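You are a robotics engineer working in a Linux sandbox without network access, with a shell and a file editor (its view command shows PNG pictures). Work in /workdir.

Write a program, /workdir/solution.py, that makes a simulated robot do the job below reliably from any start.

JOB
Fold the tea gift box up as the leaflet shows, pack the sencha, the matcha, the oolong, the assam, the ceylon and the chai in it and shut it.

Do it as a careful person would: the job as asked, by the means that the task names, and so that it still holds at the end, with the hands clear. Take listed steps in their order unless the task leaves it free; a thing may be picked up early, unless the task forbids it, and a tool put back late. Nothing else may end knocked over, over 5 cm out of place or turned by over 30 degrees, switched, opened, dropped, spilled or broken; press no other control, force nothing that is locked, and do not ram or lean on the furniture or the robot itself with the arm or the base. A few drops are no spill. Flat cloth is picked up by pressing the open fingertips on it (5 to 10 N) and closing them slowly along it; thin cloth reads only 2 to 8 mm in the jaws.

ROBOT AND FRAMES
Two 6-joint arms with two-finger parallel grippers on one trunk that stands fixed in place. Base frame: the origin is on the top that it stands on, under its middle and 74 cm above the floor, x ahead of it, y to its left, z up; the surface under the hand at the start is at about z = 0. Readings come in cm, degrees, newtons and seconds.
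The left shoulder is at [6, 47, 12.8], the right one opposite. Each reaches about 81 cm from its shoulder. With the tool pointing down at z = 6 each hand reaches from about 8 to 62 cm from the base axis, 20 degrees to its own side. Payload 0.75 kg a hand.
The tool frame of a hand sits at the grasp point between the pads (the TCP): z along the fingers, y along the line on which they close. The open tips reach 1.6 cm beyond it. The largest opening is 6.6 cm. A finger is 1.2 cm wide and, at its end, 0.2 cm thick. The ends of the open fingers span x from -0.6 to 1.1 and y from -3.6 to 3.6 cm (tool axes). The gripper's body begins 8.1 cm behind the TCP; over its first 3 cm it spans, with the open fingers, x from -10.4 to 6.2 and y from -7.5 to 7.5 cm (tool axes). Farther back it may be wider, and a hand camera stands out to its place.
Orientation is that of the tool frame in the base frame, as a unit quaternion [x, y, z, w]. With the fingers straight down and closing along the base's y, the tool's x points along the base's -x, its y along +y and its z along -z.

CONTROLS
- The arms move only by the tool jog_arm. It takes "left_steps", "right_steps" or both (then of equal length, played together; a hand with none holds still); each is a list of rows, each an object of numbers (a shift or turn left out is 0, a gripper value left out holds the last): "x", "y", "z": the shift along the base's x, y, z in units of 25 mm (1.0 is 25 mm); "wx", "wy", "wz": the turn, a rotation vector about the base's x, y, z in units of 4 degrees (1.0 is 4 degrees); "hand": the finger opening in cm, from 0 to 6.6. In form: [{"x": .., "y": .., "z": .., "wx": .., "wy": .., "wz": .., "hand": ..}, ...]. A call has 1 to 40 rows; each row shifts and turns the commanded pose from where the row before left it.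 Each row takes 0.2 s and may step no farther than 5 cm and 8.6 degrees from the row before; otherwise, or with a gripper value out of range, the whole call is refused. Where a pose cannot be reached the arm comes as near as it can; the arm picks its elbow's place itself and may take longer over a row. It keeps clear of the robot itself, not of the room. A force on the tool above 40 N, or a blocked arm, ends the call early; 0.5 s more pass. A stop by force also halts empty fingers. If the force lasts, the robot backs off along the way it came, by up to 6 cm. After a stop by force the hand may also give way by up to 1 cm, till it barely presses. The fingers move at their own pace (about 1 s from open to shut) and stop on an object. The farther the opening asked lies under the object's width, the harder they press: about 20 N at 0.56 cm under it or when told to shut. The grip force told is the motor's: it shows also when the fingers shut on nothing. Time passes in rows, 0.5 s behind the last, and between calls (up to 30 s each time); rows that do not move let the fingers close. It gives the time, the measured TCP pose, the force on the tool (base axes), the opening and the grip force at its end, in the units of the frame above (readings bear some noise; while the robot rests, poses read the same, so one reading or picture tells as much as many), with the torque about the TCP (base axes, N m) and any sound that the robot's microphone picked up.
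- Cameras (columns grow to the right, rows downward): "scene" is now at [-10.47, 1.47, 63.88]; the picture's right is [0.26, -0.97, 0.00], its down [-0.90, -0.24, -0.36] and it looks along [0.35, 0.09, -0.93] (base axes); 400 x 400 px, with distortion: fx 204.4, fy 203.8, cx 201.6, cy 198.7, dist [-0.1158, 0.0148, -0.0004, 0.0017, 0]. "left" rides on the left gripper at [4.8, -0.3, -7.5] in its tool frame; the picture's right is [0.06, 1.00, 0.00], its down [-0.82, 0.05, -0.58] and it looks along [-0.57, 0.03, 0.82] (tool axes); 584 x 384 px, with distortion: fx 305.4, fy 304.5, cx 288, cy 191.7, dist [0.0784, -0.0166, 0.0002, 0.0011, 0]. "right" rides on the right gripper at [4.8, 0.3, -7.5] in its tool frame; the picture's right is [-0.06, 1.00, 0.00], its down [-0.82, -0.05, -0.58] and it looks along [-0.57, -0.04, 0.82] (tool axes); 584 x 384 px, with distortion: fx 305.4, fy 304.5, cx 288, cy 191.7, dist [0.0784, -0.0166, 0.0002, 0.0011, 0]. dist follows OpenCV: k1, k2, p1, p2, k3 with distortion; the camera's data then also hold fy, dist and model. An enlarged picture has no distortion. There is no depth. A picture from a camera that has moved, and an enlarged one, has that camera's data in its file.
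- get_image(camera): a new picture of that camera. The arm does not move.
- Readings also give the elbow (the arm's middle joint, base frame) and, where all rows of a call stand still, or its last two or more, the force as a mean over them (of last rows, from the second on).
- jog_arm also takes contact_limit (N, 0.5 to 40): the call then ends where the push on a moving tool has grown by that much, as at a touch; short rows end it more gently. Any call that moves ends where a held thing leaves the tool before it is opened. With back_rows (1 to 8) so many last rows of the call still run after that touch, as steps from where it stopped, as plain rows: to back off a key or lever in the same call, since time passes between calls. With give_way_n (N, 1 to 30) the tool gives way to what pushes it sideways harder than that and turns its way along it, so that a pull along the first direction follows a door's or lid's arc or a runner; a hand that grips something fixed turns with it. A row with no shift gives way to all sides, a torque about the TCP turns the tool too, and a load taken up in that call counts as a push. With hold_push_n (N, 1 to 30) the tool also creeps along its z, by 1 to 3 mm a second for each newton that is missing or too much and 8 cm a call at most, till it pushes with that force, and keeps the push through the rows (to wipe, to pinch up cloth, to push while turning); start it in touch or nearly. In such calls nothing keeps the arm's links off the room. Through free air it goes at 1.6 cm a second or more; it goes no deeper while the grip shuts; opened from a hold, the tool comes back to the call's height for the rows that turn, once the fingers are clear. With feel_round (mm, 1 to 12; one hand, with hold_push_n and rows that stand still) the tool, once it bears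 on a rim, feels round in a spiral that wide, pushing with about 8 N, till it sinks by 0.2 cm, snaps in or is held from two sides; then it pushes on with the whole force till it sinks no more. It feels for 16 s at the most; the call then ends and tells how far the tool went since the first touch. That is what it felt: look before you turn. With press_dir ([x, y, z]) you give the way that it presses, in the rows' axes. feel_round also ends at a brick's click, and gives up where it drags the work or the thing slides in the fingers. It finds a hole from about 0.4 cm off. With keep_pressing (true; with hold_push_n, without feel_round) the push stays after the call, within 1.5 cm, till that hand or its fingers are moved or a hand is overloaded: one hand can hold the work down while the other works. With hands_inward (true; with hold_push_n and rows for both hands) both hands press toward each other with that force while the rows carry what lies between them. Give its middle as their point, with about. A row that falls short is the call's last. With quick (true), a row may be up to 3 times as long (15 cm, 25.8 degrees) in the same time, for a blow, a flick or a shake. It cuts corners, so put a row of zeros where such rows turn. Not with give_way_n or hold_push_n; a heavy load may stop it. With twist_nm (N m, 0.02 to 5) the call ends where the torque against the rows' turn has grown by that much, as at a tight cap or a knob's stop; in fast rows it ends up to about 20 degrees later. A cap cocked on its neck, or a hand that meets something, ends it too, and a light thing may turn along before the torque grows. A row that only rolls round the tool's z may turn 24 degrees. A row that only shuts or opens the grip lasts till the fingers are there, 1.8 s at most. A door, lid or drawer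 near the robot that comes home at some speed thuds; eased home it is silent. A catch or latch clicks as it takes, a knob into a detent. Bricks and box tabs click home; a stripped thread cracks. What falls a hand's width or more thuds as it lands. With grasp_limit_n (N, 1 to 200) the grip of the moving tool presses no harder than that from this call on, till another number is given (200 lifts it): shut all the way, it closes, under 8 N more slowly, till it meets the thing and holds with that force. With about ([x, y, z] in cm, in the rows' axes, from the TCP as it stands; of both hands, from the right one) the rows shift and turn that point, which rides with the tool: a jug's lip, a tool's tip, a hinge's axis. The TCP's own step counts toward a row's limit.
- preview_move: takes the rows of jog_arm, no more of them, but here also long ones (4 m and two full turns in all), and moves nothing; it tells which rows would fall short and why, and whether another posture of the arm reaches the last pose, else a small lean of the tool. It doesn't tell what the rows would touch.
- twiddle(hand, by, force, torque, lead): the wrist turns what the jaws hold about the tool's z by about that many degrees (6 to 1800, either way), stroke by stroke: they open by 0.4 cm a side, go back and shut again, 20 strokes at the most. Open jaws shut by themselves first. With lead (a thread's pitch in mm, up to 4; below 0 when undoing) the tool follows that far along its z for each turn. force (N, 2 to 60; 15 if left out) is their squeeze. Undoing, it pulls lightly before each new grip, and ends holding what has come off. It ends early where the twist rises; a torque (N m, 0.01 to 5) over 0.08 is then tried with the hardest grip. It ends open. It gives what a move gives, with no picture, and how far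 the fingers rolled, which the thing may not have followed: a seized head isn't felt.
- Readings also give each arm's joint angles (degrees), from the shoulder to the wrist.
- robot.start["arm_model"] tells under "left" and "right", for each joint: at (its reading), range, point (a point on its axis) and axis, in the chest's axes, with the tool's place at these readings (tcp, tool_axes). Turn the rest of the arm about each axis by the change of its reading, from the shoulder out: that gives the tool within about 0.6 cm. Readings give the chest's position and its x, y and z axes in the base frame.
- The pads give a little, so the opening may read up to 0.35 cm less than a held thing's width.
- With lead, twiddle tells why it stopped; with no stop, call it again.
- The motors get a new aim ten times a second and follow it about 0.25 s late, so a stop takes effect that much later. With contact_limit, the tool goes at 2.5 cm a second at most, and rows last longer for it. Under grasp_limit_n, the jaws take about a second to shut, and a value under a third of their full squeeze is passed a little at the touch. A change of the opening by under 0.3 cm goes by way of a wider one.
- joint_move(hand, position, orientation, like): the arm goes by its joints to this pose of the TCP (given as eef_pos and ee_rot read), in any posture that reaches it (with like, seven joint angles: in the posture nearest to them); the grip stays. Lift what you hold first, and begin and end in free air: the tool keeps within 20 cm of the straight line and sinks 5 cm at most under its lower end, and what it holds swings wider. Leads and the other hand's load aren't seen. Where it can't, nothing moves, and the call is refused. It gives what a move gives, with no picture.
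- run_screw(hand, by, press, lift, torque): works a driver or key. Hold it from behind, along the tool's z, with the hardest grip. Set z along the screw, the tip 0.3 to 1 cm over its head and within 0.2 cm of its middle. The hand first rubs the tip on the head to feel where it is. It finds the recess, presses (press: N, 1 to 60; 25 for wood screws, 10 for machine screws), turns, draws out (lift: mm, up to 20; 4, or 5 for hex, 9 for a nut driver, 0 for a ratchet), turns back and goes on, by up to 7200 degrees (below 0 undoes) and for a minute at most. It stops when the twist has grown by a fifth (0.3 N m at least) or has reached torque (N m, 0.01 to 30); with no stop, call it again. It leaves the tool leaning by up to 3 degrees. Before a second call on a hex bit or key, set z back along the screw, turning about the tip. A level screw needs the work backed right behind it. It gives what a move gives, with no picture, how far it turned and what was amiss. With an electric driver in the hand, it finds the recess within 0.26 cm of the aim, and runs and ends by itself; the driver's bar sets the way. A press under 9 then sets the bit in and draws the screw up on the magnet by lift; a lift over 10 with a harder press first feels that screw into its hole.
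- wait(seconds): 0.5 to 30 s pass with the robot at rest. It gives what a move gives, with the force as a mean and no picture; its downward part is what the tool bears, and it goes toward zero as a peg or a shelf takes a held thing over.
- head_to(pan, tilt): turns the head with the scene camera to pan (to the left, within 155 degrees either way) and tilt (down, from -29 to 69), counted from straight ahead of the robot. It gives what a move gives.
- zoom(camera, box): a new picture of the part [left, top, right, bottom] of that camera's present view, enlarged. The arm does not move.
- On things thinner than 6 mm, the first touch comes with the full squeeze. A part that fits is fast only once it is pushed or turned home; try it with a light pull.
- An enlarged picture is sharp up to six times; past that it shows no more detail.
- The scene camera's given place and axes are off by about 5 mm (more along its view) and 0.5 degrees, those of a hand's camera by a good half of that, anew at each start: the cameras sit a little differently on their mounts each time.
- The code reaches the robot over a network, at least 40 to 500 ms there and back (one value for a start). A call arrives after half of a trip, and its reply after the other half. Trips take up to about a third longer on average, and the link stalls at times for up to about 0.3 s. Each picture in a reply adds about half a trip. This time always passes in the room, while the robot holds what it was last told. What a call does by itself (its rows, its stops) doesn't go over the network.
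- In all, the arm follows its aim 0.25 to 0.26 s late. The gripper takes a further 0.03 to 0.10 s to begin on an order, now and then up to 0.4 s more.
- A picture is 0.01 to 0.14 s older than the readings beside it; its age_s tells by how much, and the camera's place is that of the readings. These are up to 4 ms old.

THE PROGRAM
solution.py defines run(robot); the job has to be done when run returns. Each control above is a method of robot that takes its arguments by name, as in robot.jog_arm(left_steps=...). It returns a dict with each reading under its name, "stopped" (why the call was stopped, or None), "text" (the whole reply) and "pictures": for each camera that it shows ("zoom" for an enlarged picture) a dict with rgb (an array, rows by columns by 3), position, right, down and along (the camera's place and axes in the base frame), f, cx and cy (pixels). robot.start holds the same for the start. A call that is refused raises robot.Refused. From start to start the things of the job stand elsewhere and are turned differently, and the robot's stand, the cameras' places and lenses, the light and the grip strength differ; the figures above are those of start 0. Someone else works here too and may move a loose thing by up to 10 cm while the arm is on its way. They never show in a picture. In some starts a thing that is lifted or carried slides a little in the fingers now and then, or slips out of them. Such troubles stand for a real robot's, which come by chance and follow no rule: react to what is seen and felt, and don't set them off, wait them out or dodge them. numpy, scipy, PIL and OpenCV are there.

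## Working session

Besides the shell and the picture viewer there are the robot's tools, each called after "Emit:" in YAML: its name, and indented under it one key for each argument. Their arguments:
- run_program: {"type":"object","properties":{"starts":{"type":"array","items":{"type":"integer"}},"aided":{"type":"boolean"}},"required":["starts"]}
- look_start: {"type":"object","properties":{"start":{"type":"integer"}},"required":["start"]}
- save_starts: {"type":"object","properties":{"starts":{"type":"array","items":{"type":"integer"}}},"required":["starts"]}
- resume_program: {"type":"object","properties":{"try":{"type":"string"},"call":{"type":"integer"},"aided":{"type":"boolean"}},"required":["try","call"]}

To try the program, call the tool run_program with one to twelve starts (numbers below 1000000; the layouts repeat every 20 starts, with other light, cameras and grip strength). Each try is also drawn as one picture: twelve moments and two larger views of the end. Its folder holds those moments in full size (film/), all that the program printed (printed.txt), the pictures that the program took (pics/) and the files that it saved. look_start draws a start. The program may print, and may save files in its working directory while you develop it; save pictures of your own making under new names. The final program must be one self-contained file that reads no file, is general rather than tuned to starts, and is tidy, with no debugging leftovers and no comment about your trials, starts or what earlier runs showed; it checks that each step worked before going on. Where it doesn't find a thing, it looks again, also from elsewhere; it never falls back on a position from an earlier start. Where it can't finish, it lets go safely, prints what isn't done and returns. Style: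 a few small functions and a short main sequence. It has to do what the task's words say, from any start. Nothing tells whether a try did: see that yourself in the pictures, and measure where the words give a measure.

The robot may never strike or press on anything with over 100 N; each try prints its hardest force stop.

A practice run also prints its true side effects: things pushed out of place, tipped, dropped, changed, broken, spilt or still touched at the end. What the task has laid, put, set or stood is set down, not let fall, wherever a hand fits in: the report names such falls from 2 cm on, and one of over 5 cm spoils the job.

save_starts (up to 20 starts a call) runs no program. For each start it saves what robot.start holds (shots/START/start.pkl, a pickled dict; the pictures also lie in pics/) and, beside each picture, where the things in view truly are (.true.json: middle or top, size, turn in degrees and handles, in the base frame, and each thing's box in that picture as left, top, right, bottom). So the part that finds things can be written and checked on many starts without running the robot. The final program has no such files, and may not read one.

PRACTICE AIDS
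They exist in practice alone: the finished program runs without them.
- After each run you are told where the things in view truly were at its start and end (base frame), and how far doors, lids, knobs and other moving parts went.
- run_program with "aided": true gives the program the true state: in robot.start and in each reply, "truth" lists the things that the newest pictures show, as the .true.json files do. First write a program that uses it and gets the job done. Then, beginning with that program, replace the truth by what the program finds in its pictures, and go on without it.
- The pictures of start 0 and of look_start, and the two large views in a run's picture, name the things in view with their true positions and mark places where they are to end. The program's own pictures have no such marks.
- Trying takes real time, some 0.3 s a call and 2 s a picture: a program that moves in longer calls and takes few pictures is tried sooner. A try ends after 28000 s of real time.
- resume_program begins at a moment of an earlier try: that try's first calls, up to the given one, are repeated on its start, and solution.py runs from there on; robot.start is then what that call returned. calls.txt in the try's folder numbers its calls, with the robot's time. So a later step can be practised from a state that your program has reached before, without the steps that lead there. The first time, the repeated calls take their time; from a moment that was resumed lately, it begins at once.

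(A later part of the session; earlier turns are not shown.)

View /workdir/runs/002_start0/film.png

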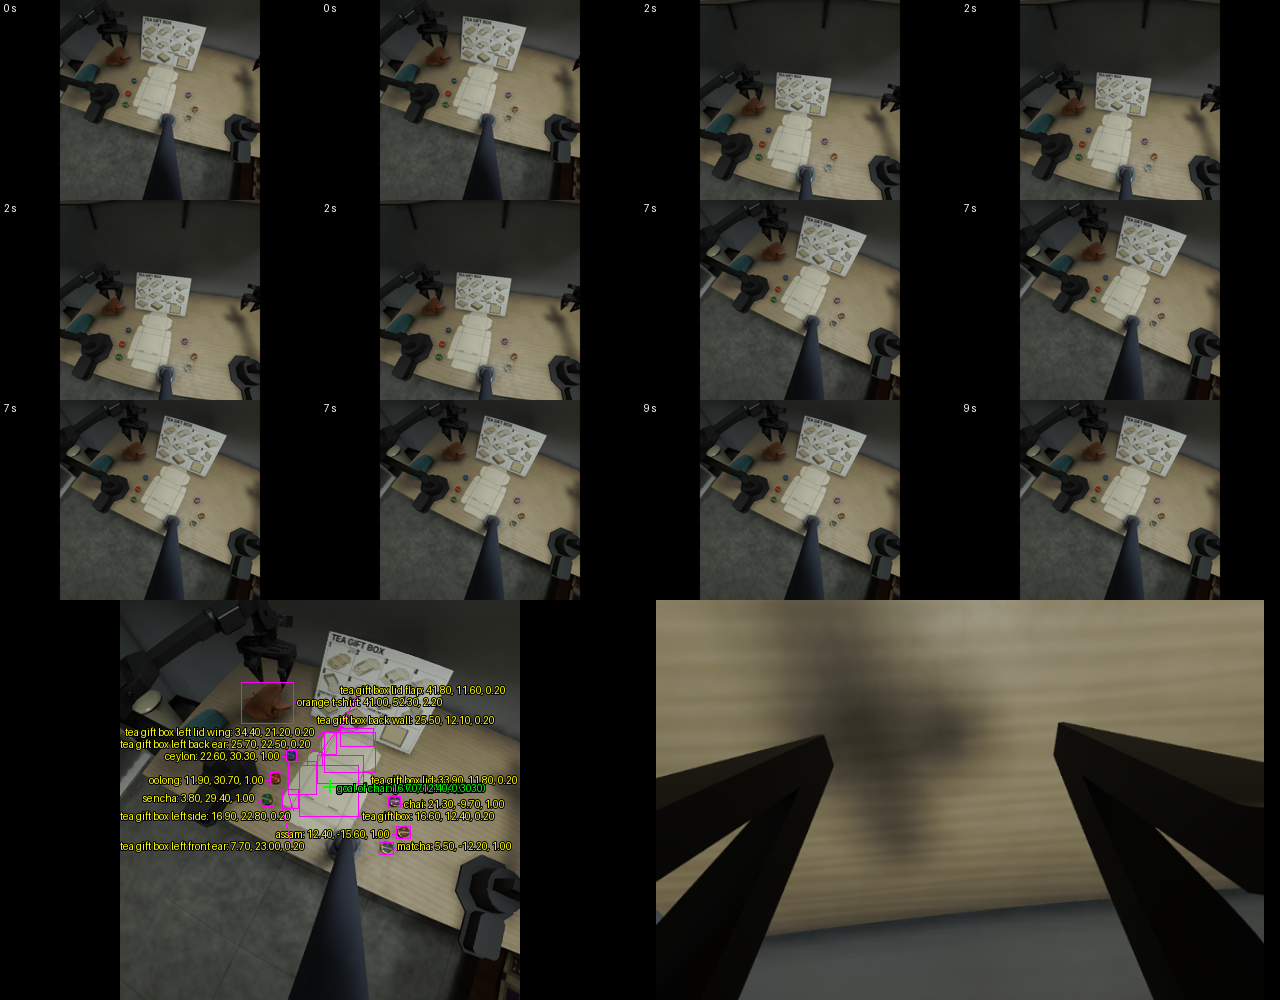

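```bash
cd /workdir/runs/002_start0 && python3 -c "
import cv2, numpy as np
z=[cv2.resize(cv2.imread(f'z{i}.png'),None,fx=2,fy=2,interpolation=cv2.INTER_CUBIC) for i in range(5)]
cv2.imwrite('/tmp/m0.png',np.vstack([np.hstack(z[1:3]),np.hstack(z[3:5])]))
z=[cv2.resize(cv2.imread(f'b{i}.png'),None,fx=2,fy=2,interpolation=cv2.INTER_CUBIC) for i in range(2)]
cv2.imwrite('/tmp/m1.png',np.hstack(z))
"
```

```text
(no output)
```

View /tmp/m0.png

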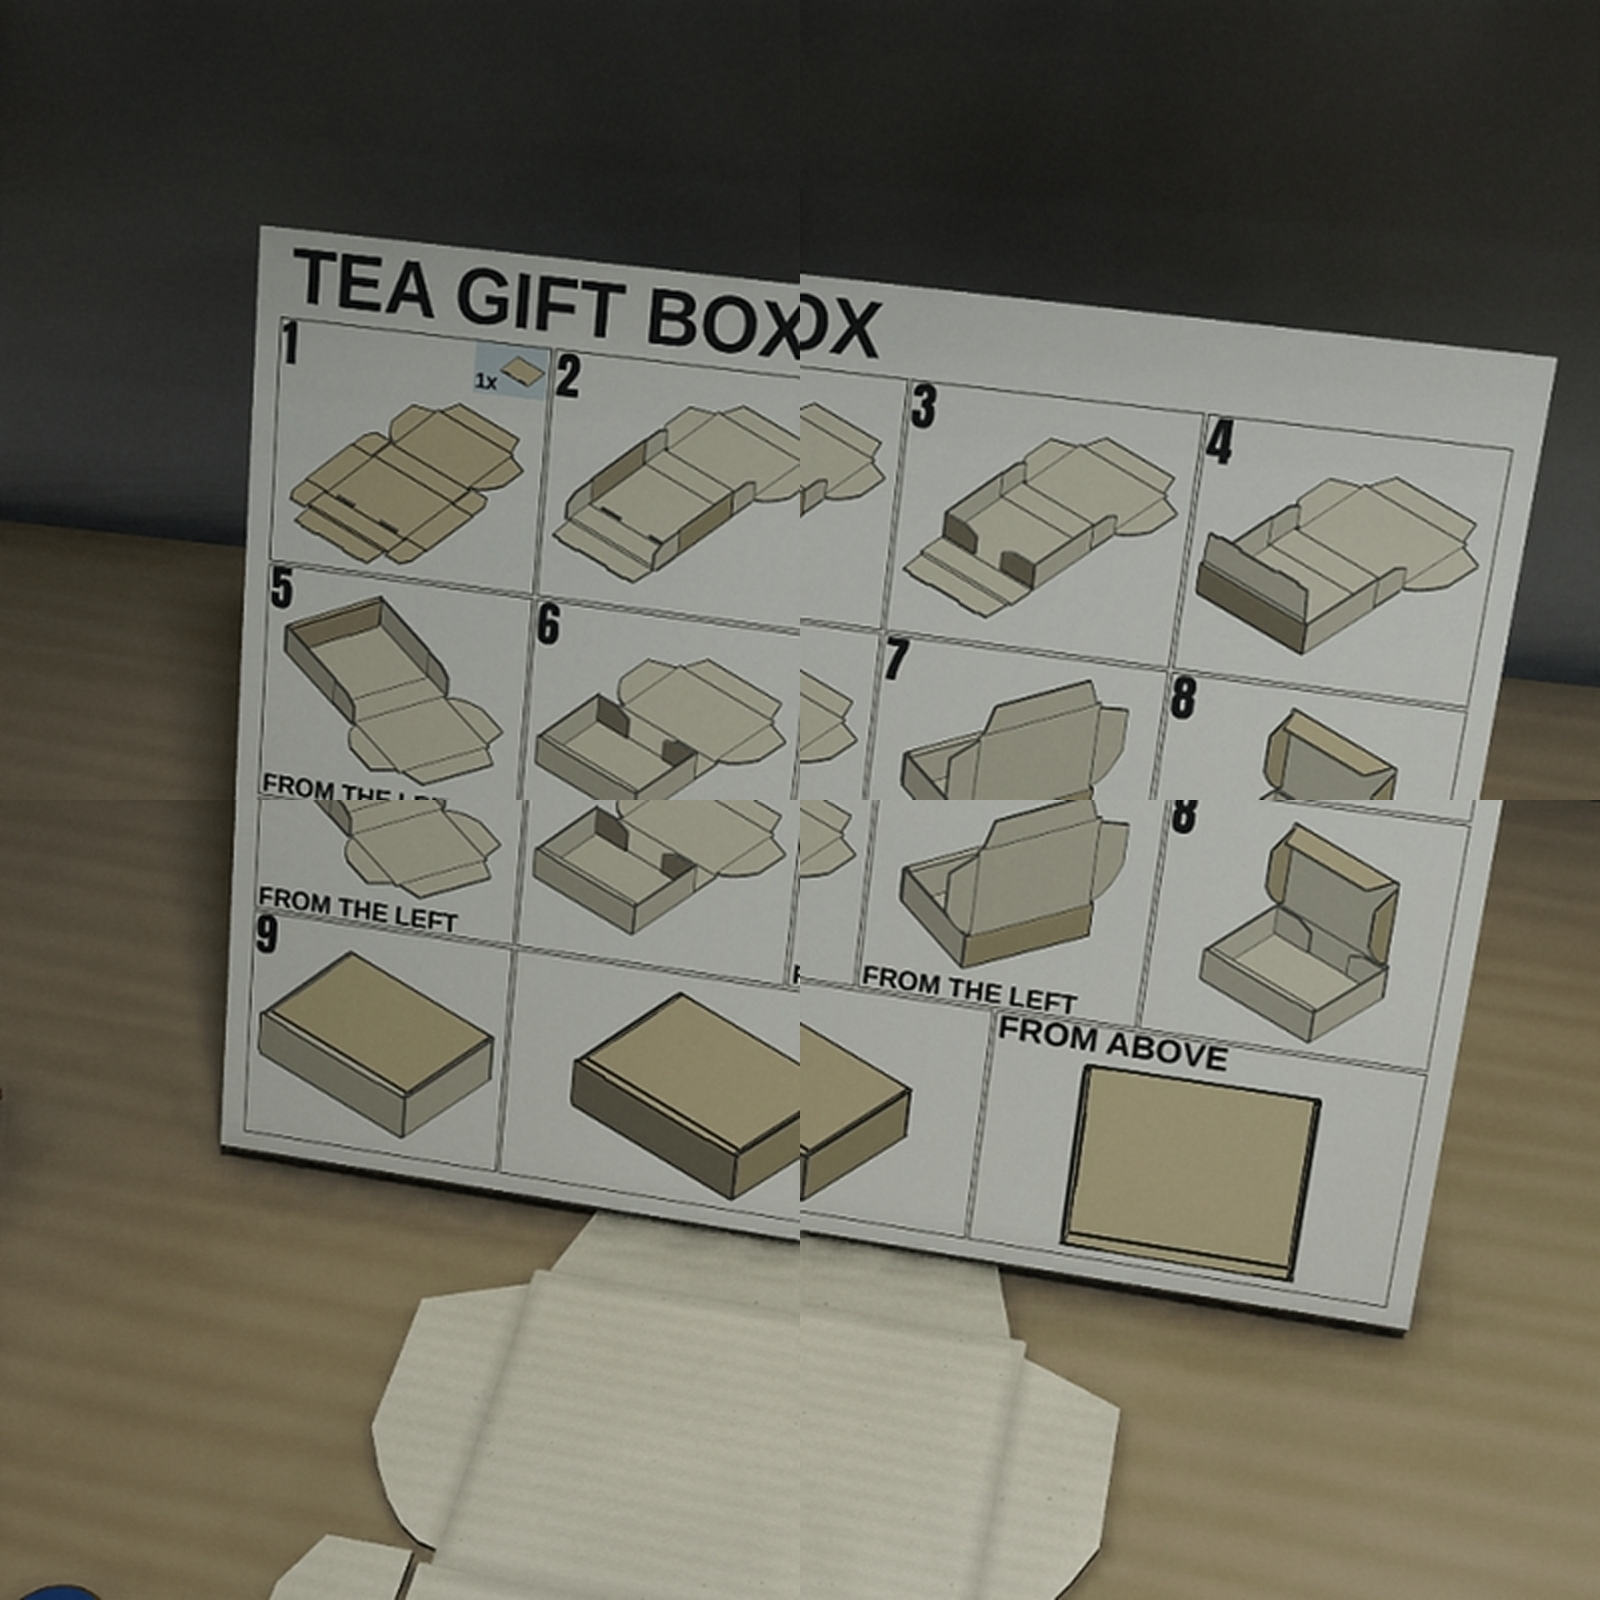

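View /tmp/m1.png

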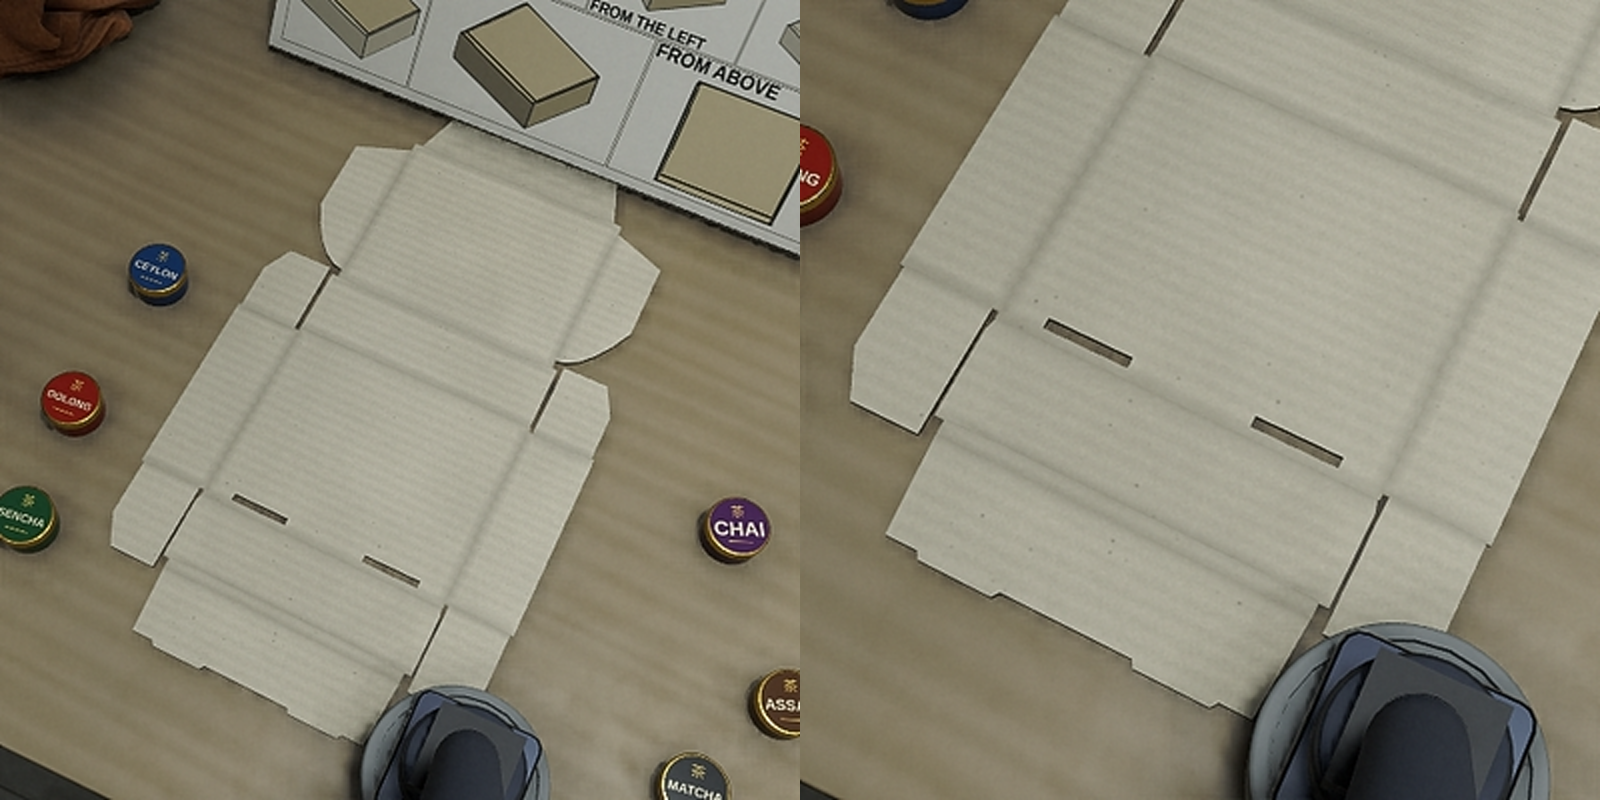

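```bash
cd /workdir && cat > tools.py <<'EOF'
import numpy as np, cv2, json
def load(path):
    p=json.load(open(path+'.json'))
    for k in ('position','right','down','along'): p[k]=np.array(p[k],float)
    p['rgb']=cv2.imread(path+'.png')[:,:,::-1].copy()
    return p
def project(p,P):
    d=np.asarray(P,float)-p['position']
    z=d@p['along']; x=d@p['right']/z; y=d@p['down']/z
    if 'dist' in p:
        k1,k2,p1,p2,k3=p['dist']; r2=x*x+y*y
        s=1+k1*r2+k2*r2*r2+k3*r2**3
        x,y=x*s+2*p1*x*y+p2*(r2+2*x*x), y*s+p1*(r2+2*y*y)+2*p2*x*y
    return np.stack([x*p['f']+p['cx'],y*p.get('fy',p['f'])+p['cy']],-1)
def rect(p,c,yaw,xr,yr,z=0.3,s=30):
    # rows: box x from xr[1] down to xr[0]; cols: box y from yr[1] to yr[0]
    X,Y=np.meshgrid(np.arange(xr[1],xr[0],-1/s),np.arange(yr[1],yr[0],-1/s),indexing='ij')
    a=np.radians(yaw)
    P=np.stack([c[0]+X*np.cos(a)-Y*np.sin(a),c[1]+X*np.sin(a)+Y*np.cos(a),np.full_like(X,z)],-1)
    uv=project(p,P).astype(np.float32)
    return cv2.remap(p['rgb'],uv[...,0],uv[...,1],cv2.INTER_CUBIC)
def grid(im,xr,yr,s=30):
    im=im.copy()
    for x in range(int(np.ceil(xr[0])),int(xr[1])+1):
        r=int(round((xr[1]-x)*s)); cv2.line(im,(0,r),(12,r),(255,0,0),1); cv2.putText(im,str(x),(14,r+4),0,0.4,(255,255,0),1)
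        for y in range(int(np.ceil(yr[0])),int(yr[1])+1):
            cv2.circle(im,(int(round((yr[1]-y)*s)),r),1,(255,0,0),-1)
    for y in range(int(np.ceil(yr[0])),int(yr[1])+1):
        c=int(round((yr[1]-y)*s)); cv2.putText(im,str(y),(c-6,12),0,0.4,(255,255,0),1)
    return im
def show(im,name='/tmp/m0.png'): cv2.imwrite(name,im[:,:,::-1])
EOF
grep -h -o '{"name": "box leaflet"[^}]*}' shots/*/pics/*.true.json | head -5
python3 -c "
from tools import *
xr=(-18,31);yr=(-15,15)
a=rect(load('runs/002_start0/pics/010_zoom'),(16.6,12.4),-2,xr,yr)
b=rect(load('runs/002_start0/pics/011_zoom'),(16.6,12.4),-2,xr,yr)
show(np.hstack([grid(a,xr,yr),grid(b,xr,yr)]))
"
```

```text
{"name": "box leaflet", "centre": [52.8, 10.9, 13.4], "size": [42.0, 19.3, 26.5], "yaw": -87.0, "tilt": 1, "foot_top_z": [0.0, 26.8], "box": [-19, 137, 251, 394]}
{"name": "box leaflet", "centre": [52.8, 10.9, 13.4], "size": [42.0, 19.3, 26.5], "yaw": -87.0, "tilt": 1, "foot_top_z": [0.0, 26.8]}
{"name": "box leaflet", "centre": [52.8, 10.9, 13.4], "size": [42.0, 19.3, 26.5], "yaw": -87.0, "tilt": 1, "foot_top_z": [0.0, 26.8], "box": [163, -8, 334, 126]}
{"name": "box leaflet", "centre": [53.3, -1.3, 13.4], "size": [42.0, 19.3, 26.5], "yaw": -98.0, "tilt": 1, "foot_top_z": [0.0, 26.8], "box": [-16, 63, 129, 330]}
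{"name": "box leaflet", "centre": [53.3, -1.3, 13.4], "size": [42.0, 19.3, 26.5], "yaw": -98.0, "tilt": 1, "foot_top_z": [0.0, 26.8], "box": [3, 130, 585, 394]}
```

View /tmp/m0.png

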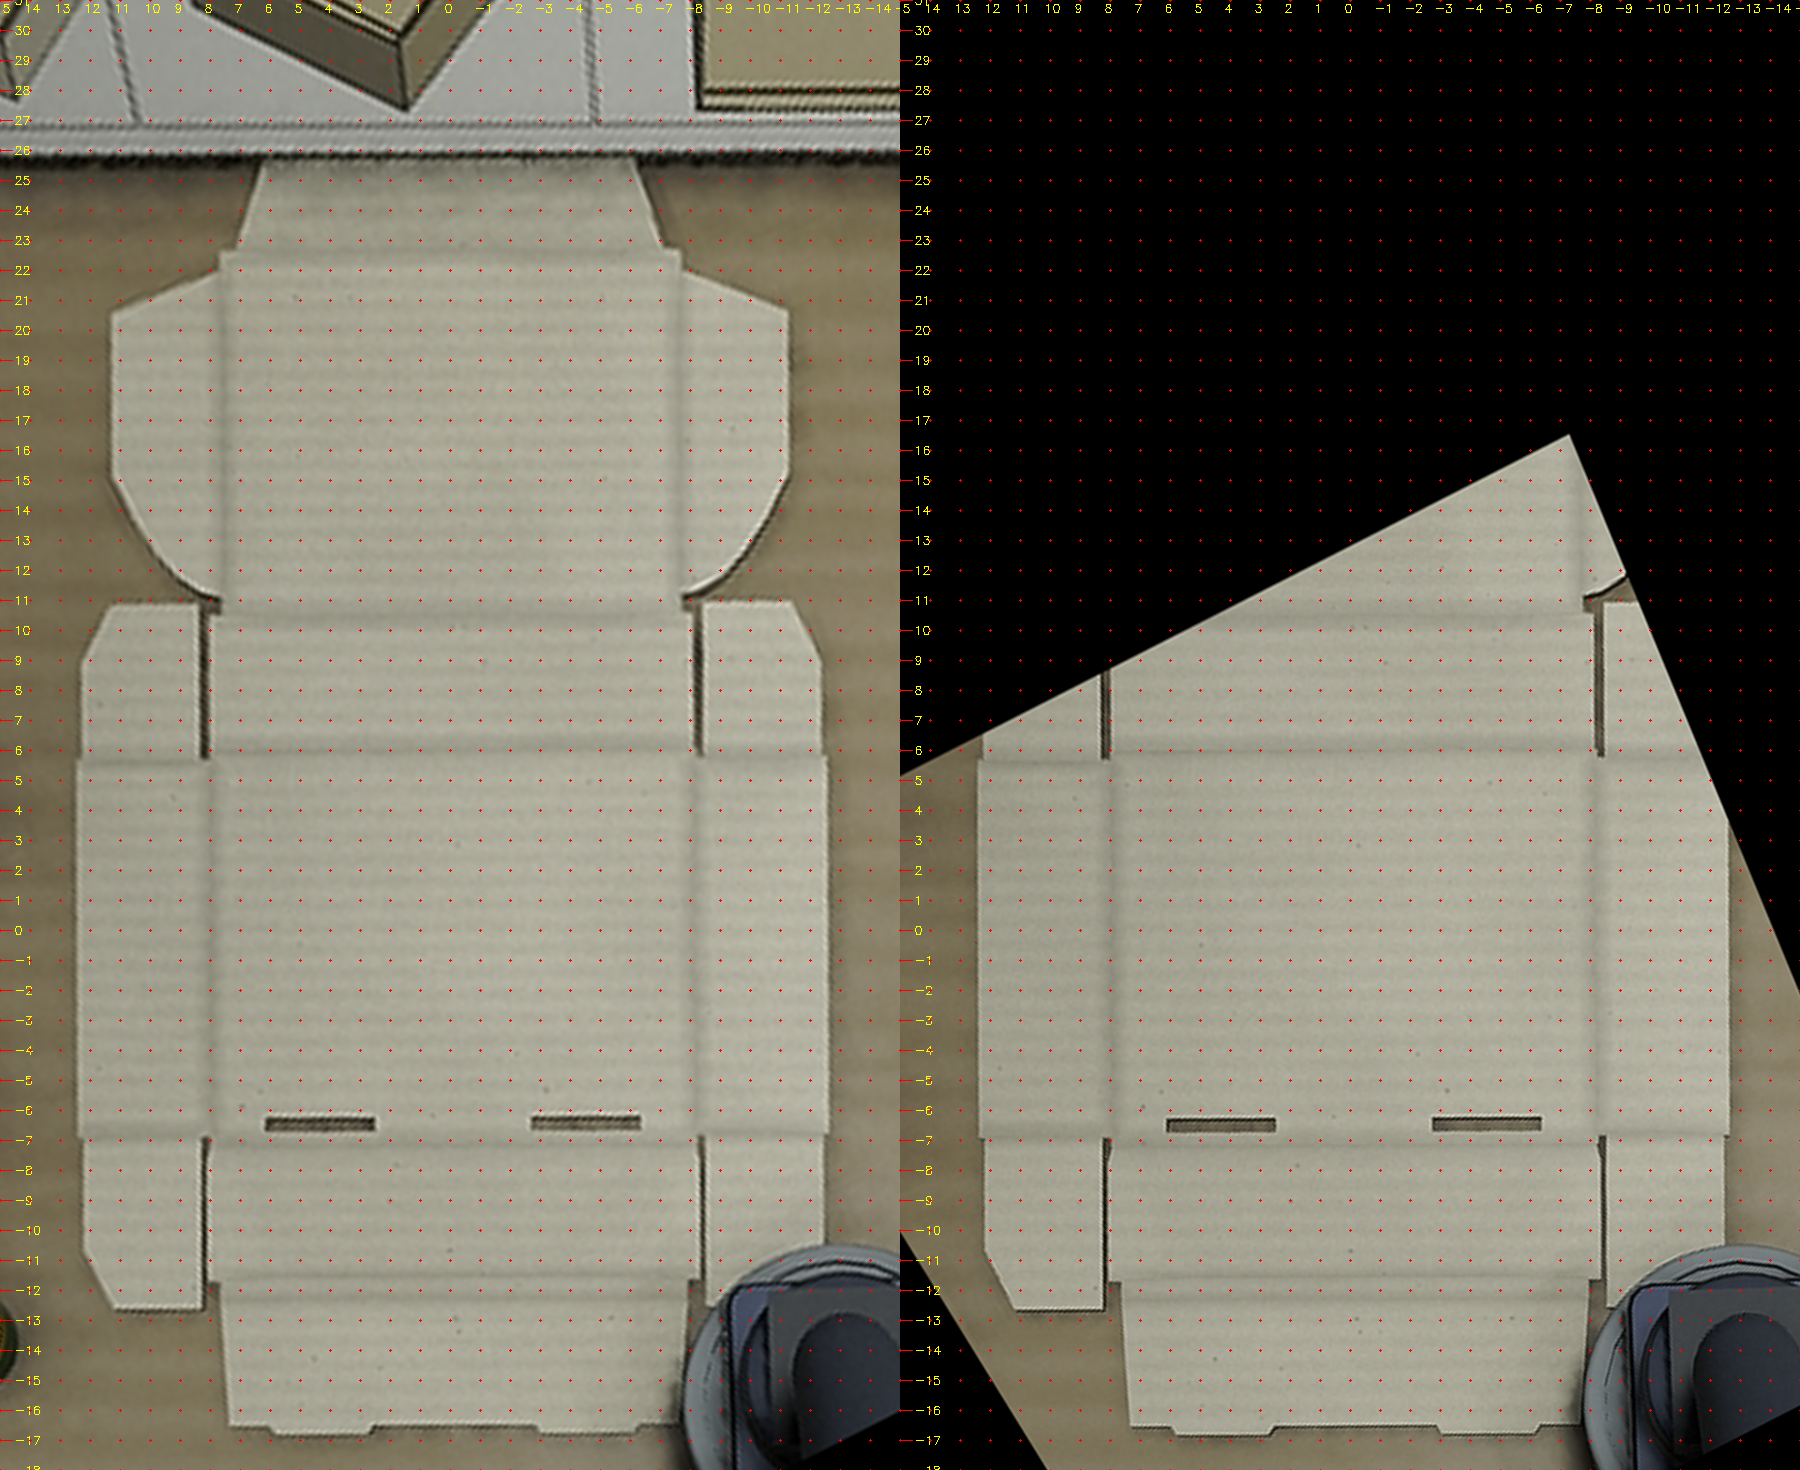

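```bash
cd /workdir
cat > kin.py <<'EOF'
import numpy as np, pickle
from scipy.spatial.transform import Rotation as Rot
from scipy.optimize import least_squares
S=pickle.load(open('/workdir/shots/0/start.pkl','rb'))
def fk(hand,q,model=S['arm_model']):
    m=model[hand]; R=np.eye(3); t=np.zeros(3); pts=[]
    for i in range(7):
        a=np.array(m['axis'][i]); p=np.array(m['point'][i])
        pts.append(R@p+t+[0,0,12.8])
        if not a.any(): continue
        Ri=Rot.from_rotvec(a/np.linalg.norm(a)*np.radians(q[i]-m['at'][i])).as_matrix()
        t=t+R@(p-Ri@p); R=R@Ri
    return R@np.array(m['tcp'])+t+[0,0,12.8], R@np.array(m['tool_axes']).T, pts
def ik(hand,p,R,q0=None):
    m=S['arm_model'][hand]; idx=[0,1,3,4,5,6]
    rg=np.array(m['range'])[idx]
    q0=np.array(m['at'] if q0 is None else q0)
    def f(x):
        q=np.zeros(7); q[idx]=x; P,Q,_=fk(hand,q)
        return np.r_[P-p,20*Rot.from_matrix(Q@R.T).as_rotvec()]
    r=least_squares(f,np.clip(q0[idx],rg[:,0]+.01,rg[:,1]-.01),bounds=(rg[:,0],rg[:,1]))
    q=np.zeros(7); q[idx]=r.x
    return q,np.linalg.norm(r.fun)
EOF
cat > lib.py <<'EOF'
import numpy as np, cv2, json, pickle
from scipy.spatial.transform import Rotation as Rot
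HANDS=('left','right')
def unit(v): v=np.asarray(v,float); return v/np.linalg.norm(v)
def frame(z,y):
    z=unit(z); y=np.asarray(y,float); y=unit(y-z*(y@z)); return np.column_stack([np.cross(y,z),y,z])
def rotv(axis,deg): return Rot.from_rotvec(unit(axis)*np.radians(deg)).as_matrix()
LOG=open('log.txt','w')
def log(*a):
    print(*a,file=LOG,flush=True)
np.set_printoptions(precision=2,suppress=True,linewidth=200)
class Bot:
    def __init__(s,robot):
        s.robot=robot; s.r=robot.start; s.n=0
        s.cmd={h:s.pose(h) for h in HANDS}
    def pose(s,h): return np.array(s.r[h+'_eef_pos'],float),Rot.from_quat(s.r[h+'_ee_rot']).as_matrix()
    def rows(s,h,path,grip=None):
        out=[]; p,R=s.cmd[h]
        for q,Q in path:
            d=(q-p)/2.5; w=np.degrees(Rot.from_matrix(Q@R.T).as_rotvec())/4
            row=dict(zip(('x','y','z','wx','wy','wz'),map(float,np.r_[d,w])))
            if grip is not None: row['hand']=float(grip)
            out.append(row); p,R=q,Q
        s.cmd[h]=(p,R); return out
    def go(s,left=None,right=None,step=3.,turn=7.,hold=0,gl=None,gr=None,**kw):
        T={h:t for h,t in zip(HANDS,(left,right)) if t is not None}
        G=dict(left=gl,right=gr)
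        n=1
        for h,(p,R) in T.items():
            n=max(n,int(np.ceil(np.linalg.norm(p-s.cmd[h][0])/step)),int(np.ceil(np.degrees(Rot.from_matrix(R@s.cmd[h][1].T).magnitude())/turn)))
        rows={}
        for h,(p,R) in T.items():
            p0,R0=s.cmd[h]; w=Rot.from_matrix(R@R0.T).as_rotvec()
            path=[(p0+(np.array(p)-p0)*k/n,Rot.from_rotvec(w*k/n).as_matrix()@R0) for k in list(range(1,n+1))+[n]*hold]
            rows[h+'_steps']=s.rows(h,path,G[h])
        for i in range(0,n+hold,40):
            s.r=s.robot.jog_arm(**{k:v[i:i+40] for k,v in rows.items()},**kw)
            if s.r['stopped']: log('STOP',s.r['stopped']); break
        for h in T: s.state(h)
        return s.r
    def state(s,h):
        p,R=s.pose(h); c,C=s.cmd[h]
        log(f"t={s.r['time_s']} {h} p",p,'err',p-c,'rot',np.degrees(Rot.from_matrix(R@C.T).as_rotvec()),'F',s.r[h+'_wrist_force'],'w',s.r[h+'_width'],'q',s.r[h+'_joint angles'])
    def pic(s,cam,name):
        r=s.robot.get_image(camera=cam); p=r['pictures'][cam]; s.truth=r.get('truth'); return p
EOF
cat > mk.sh <<'EOF'
#!/bin/bash
# build solution.py from library files and an experiment
cat "$@" > /workdir/solution.py
EOF
chmod +x mk.sh
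cat > e1.py <<'EOF'
def run(robot):
    b=Bot(robot)
    D=frame([0,0,-1],[0,1,0])
    b.go(left=(np.array([22,30,18.]),D),right=(np.array([25,-25,18.]),D))
    log(b.r['text']); log(b.r.keys())
    b.go(left=b.cmd['left'],right=b.cmd['right'],hold=3)
    # look at pole and leaflet from the side
    RL=frame([0,-1,-0.35],[1,0,0]); RR=frame([0,1,-0.35],[-1,0,0])
    b.go(left=(np.array([15,22,14.]),RL),right=(np.array([20,-15,14.]),RR))
    b.pic('left',''); b.pic('right',''); b.pic('scene','')
    RL=frame([0.2,-1,-0.2],[1,0,0]); RR=frame([0,1,-0.2],[-1,0,0])
    b.go(left=(np.array([35,32,8.]),RL),right=(np.array([5,-18,10.]),RR))
    b.pic('left',''); b.pic('right',''); b.pic('scene','')
    log(b.truth)
    # small steps
    for k in range(4): b.go(left=(b.cmd['left'][0]+[0,0,0.2],RL))
    for k in range(4): b.go(left=(b.cmd['left'][0]+[0,0,-0.2],RL))
    for k in range(4): b.go(left=(b.cmd['left'][0]+[-0.2,0,0],RL))
    for k in range(4): b.go(left=(b.cmd['left'][0]+[0.2,0,0],RL))
EOF
./mk.sh lib.py e1.py; python3 -c "
from kin import *
from lib import *
for h,p,R in (('left',[15,22,14],frame([0,-1,-0.35],[1,0,0])),('right',[20,-15,14],frame([0,1,-0.35],[-1,0,0])),('left',[35,32,8],frame([0.2,-1,-0.2],[1,0,0])),('right',[5,-18,10],frame([0,1,-0.2],[-1,0,0]))):
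    print(ik(h,np.array(p),R), R[:,0])
"
```

```text
(array([  34.33,  -31.58,    0.  ,  165.68,   99.66,   52.24, -131.44]), np.float64(2.912386955312683e-14)) [ 0.    0.33 -0.94]
(array([  43.2 ,  -11.8 ,    0.  ,  151.23,  111.82,   47.81, -140.26]), np.float64(2.372017686166795e-13)) [-0.   -0.33 -0.94]
(array([  -9.51,   17.03,    0.  ,  141.4 ,   87.52,   78.99, -160.26]), np.float64(2.733667141552183e-14)) [-0.    0.2  -0.98]
(array([  86.6 ,   -8.53,    0.  ,  172.97,  172.99,   62.37, -175.  ]), np.float64(1.4992185135841634)) [-0.   -0.2  -0.98]
```

```bash
cd /workdir && cat >> lib.py <<'EOF'
def zoom_at(b,P,half,cam='scene',p=None):
    p=p or b.pic(cam,'')
    d=np.array(P)-p['position']
    c=np.array([d@p['right'],d@p['down']])/(d@p['along'])*p['f']+[p['cx'],p['cy']]
    H,W=p['rgb'].shape[:2]
    c=np.clip(c,half,[W-half,H-half])
    r=b.robot.zoom(camera=cam,box=[int(c[0]-half),int(c[1]-half),int(c[0]+half),int(c[1]+half)])
    b.truth=r.get('truth')
    return r['pictures']['zoom']
EOF
cat > e1.py <<'EOF'
def run(robot):
    b=Bot(robot)
    D=frame([0,0,-1],[0,1,0])
    b.go(left=(np.array([22,30,18.]),D),right=(np.array([25,-25,18.]),D))
    log(b.r['text']); log(b.r.keys())
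    b.go(left=b.cmd['left'],right=b.cmd['right'],hold=3)
    RL=frame([0,-1,-1.],[1,0,0]); RR=frame([0,1,-1.],[-1,0,0])
    b.go(left=(np.array([18,18,14.]),RL),right=(np.array([15,-12,14.]),RR))
    b.pic('left',''); b.pic('right',''); p=b.pic('scene','')
    zoom_at(b,[18,22,18],45,p=p); zoom_at(b,[15,-16,18],45,p=p)
    b.go(left=(np.array([36,30,10.]),RL),right=(np.array([15,-12,14.]),RR),gr=0)
    b.pic('left',''); b.pic('right',''); p=b.pic('scene','')
    log(b.truth)
    for k in range(4): b.go(left=(b.cmd['left'][0]+[0,0,0.2],RL))
    for k in range(4): b.go(left=(b.cmd['left'][0]+[0,0,-0.2],RL))
    for k in range(4): b.go(left=(b.cmd['left'][0]+[-0.2,0,0],RL))
    for k in range(4): b.go(left=(b.cmd['left'][0]+[0.2,0,0],RL))
    for k in range(4): b.go(left=(b.cmd['left'][0]+[0,0.2,0],RL))
    for k in range(4): b.go(left=(b.cmd['left'][0]+[0,-0.2,0],RL))
EOF
./mk.sh lib.py e1.py; python3 -c "
from kin import *
from lib import *
RL=frame([0,-1,-1.],[1,0,0]); RR=frame([0,1,-1.],[-1,0,0])
for h,p,R in (('left',[18,18,14],RL),('right',[15,-12,14],RR),('left',[36,30,10],RL)):
    print(ik(h,np.array(p),R), R[:,0])
RL=frame([0,-1,-1.],[-1,0,0]); RR=frame([0,1,-1.],[1,0,0])
for h,p,R in (('left',[18,18,14],RL),('right',[15,-12,14],RR),('left',[36,30,10],RL)):
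    print(ik(h,np.array(p),R), R[:,0])
"
```

```text
(array([ 51.1 , -24.83,   0.  , 143.52,  51.2 ,  34.71, -75.4 ]), np.float64(3.967384953403512e-11)) [ 0.    0.71 -0.71]
(array([ 66.68, -17.2 ,   0.  , 137.43,  44.47,  23.53, -58.99]), np.float64(2.0366893303501432e-14)) [-0.   -0.71 -0.71]
(array([   5.49,    1.17,    0.  ,  127.02,   53.82,   60.62, -116.17]), np.float64(2.225078410303502e-13)) [ 0.    0.71 -0.71]
(array([ 51.1 , -24.85,   0.  , 143.54,  51.37,  34.68, 104.45]), np.float64(6.098016803859748e-14)) [ 0.   -0.71  0.71]
(array([ 66.69, -17.21,   0.  , 137.45,  44.67,  23.47, 120.83]), np.float64(8.207667581746027e-14)) [-0.    0.71  0.71]
(array([  5.47,   1.17,   0.  , 127.04,  53.92,  60.66,  63.75]), np.float64(1.1843409150498041e-12)) [ 0.   -0.71  0.71]
```

Emit:
run_program:
  starts: [0]
  aided: true

```text
start 0: the program ran to its end; ended at 42 s after 36 calls; force stops 0; side effects: none; picture: runs/003_start0/film.png
truly, at the start (base frame, cm): tea gift box middle [16.6, 12.4, 0.2], turned -92.0 degrees; sencha middle [3.8, 29.4, 1.0], turned -82.0 degrees; tea gift box inside top [16.7, 12.4, 0.3], turned -92.0 degrees; matcha middle [5.5, -12.2, 1.0], turned -81.0 degrees; oolong middle [11.9, 30.7, 1.0], turned -87.0 degrees; assam middle [12.4, -15.6, 1.0], turned -68.0 degrees; ceylon middle [22.6, 30.3, 1.0], turned -87.0 degrees; chai middle [21.3, -9.7, 1.0], turned -67.0 degrees; tea gift box left back ear middle [25.7, 22.5, 0.2], turned to 0.0 degrees (shut 90.0, open 0.0); tea gift box left lid wing middle [34.4, 21.2, 0.2], turned to 0.0 degrees (shut 90.0, open 0.0); orange t-shirt middle [41.0, 52.3, 2.2], its own corners (two of the hem, then the upper outer ends) [[38.7, 57.3, 0.3], [41.6,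 51.9, 0.2], [34.8, 49.1, 0.1], [52.5, 56.7, 0.2]], the middle of its top edge [44.5, 47.8, 0.2], 22% lying open; tea gift box left side middle [16.9, 22.8, 0.2], turned to -0.0 degrees (shut 90.0, open 0.0); tea gift box back wall middle [25.5, 12.1, 0.2], turned to 0.0 degrees (shut 90.0, open 0.0); tea gift box lid middle [33.9, 11.8, 0.2], turned to 0.0 degrees (shut 90.0, open 0.0); tea gift box left front ear middle [7.7, 23.0, 0.2], turned to -0.0 degrees (shut 90.0, open 0.0); tea gift box lid flap middle [41.8, 11.6, 0.2], turned to -0.1 degrees (shut 90.0, open 0.0)
truly, at the end (base frame, cm): tea gift box middle [16.6, 12.4, 0.2], turned -92.0 degrees; sencha middle [3.8, 29.4, 1.0], turned -82.0 degrees; tea gift box inside top [16.7, 12.4, 0.3], turned -92.0 degrees; matcha middle [5.5, -12.2, 1.0], turned -81.0 degrees; oolong middle [11.9, 30.7, 1.0], turned -87.0 degrees; assam middle [12.4, -15.6, 1.0], turned -68.0 degrees; ceylon middle [22.6, 30.3, 1.0], turned -87.0 degrees; chai middle [21.3, -9.7, 1.0], turned -67.0 degrees; tea gift box left lid wing middle [34.4, 21.2, 0.2], turned to 0.0 degrees (shut 90.0, open 0.0); tea gift box left back ear middle [25.7, 22.5, 0.2], turned to 0.0 degrees (shut 90.0, open 0.0); tea gift box right side middle [16.2, 1.9, 0.2], turned to -0.0 degrees (shut 90.0, open 0.0); tea gift box lid middle [33.9, 11.8, 0.2], turned to 0.0 degrees (shut 90.0, open 0.0); tea gift box lid flap middle [41.8, 11.6, 0.2], turned to -0.1 degrees (shut 90.0, open 0.0); tea gift box right front ear middle [7.1, 2.2, 0.2], turned to -0.0 degrees (shut 90.0, open 0.0); tea gift box right back ear middle [25.1, 1.7, 0.2], turned to 0.0 degrees (shut 90.0, open 0.0); tea gift box left side middle [16.9, 22.8, 0.2], turned to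 -0.0 degrees (shut 90.0, open 0.0)
truly, parts that move: tea gift box left back ear turns from 90 (shut) to 0 (open) degrees: 0 at the start, 0 to 0 on the way, 0 at the end; tea gift box left lid wing turns from 90 (shut) to 0 (open) degrees: 0 at the start, 0 to 0 on the way, 0 at the end; tea gift box left side turns from 90 (shut) to 0 (open) degrees: -0 at the start, -0 to -0 on the way, -0 at the end; tea gift box back wall turns from 90 (shut) to 0 (open) degrees: 0 at the start, 0 to 0 on the way, 0 at the end; tea gift box lid turns from 90 (shut) to 0 (open) degrees: 0 at the start, 0 to 0 on the way, 0 at the end; tea gift box left front ear turns from 90 (shut) to 0 (open) degrees: -0 at the start, -0 to -0 on the way, -0 at the end; tea gift box lid flap turns from 90 (shut) to 0 (open) degrees: -0.1 at the start, -0.1 to -0.1 on the way, -0.1 at the end; tea gift box front wall turns from 90 (shut) to 0 (open) degrees: -0 at the start, -0 to -0 on the way, -0 at the end
```

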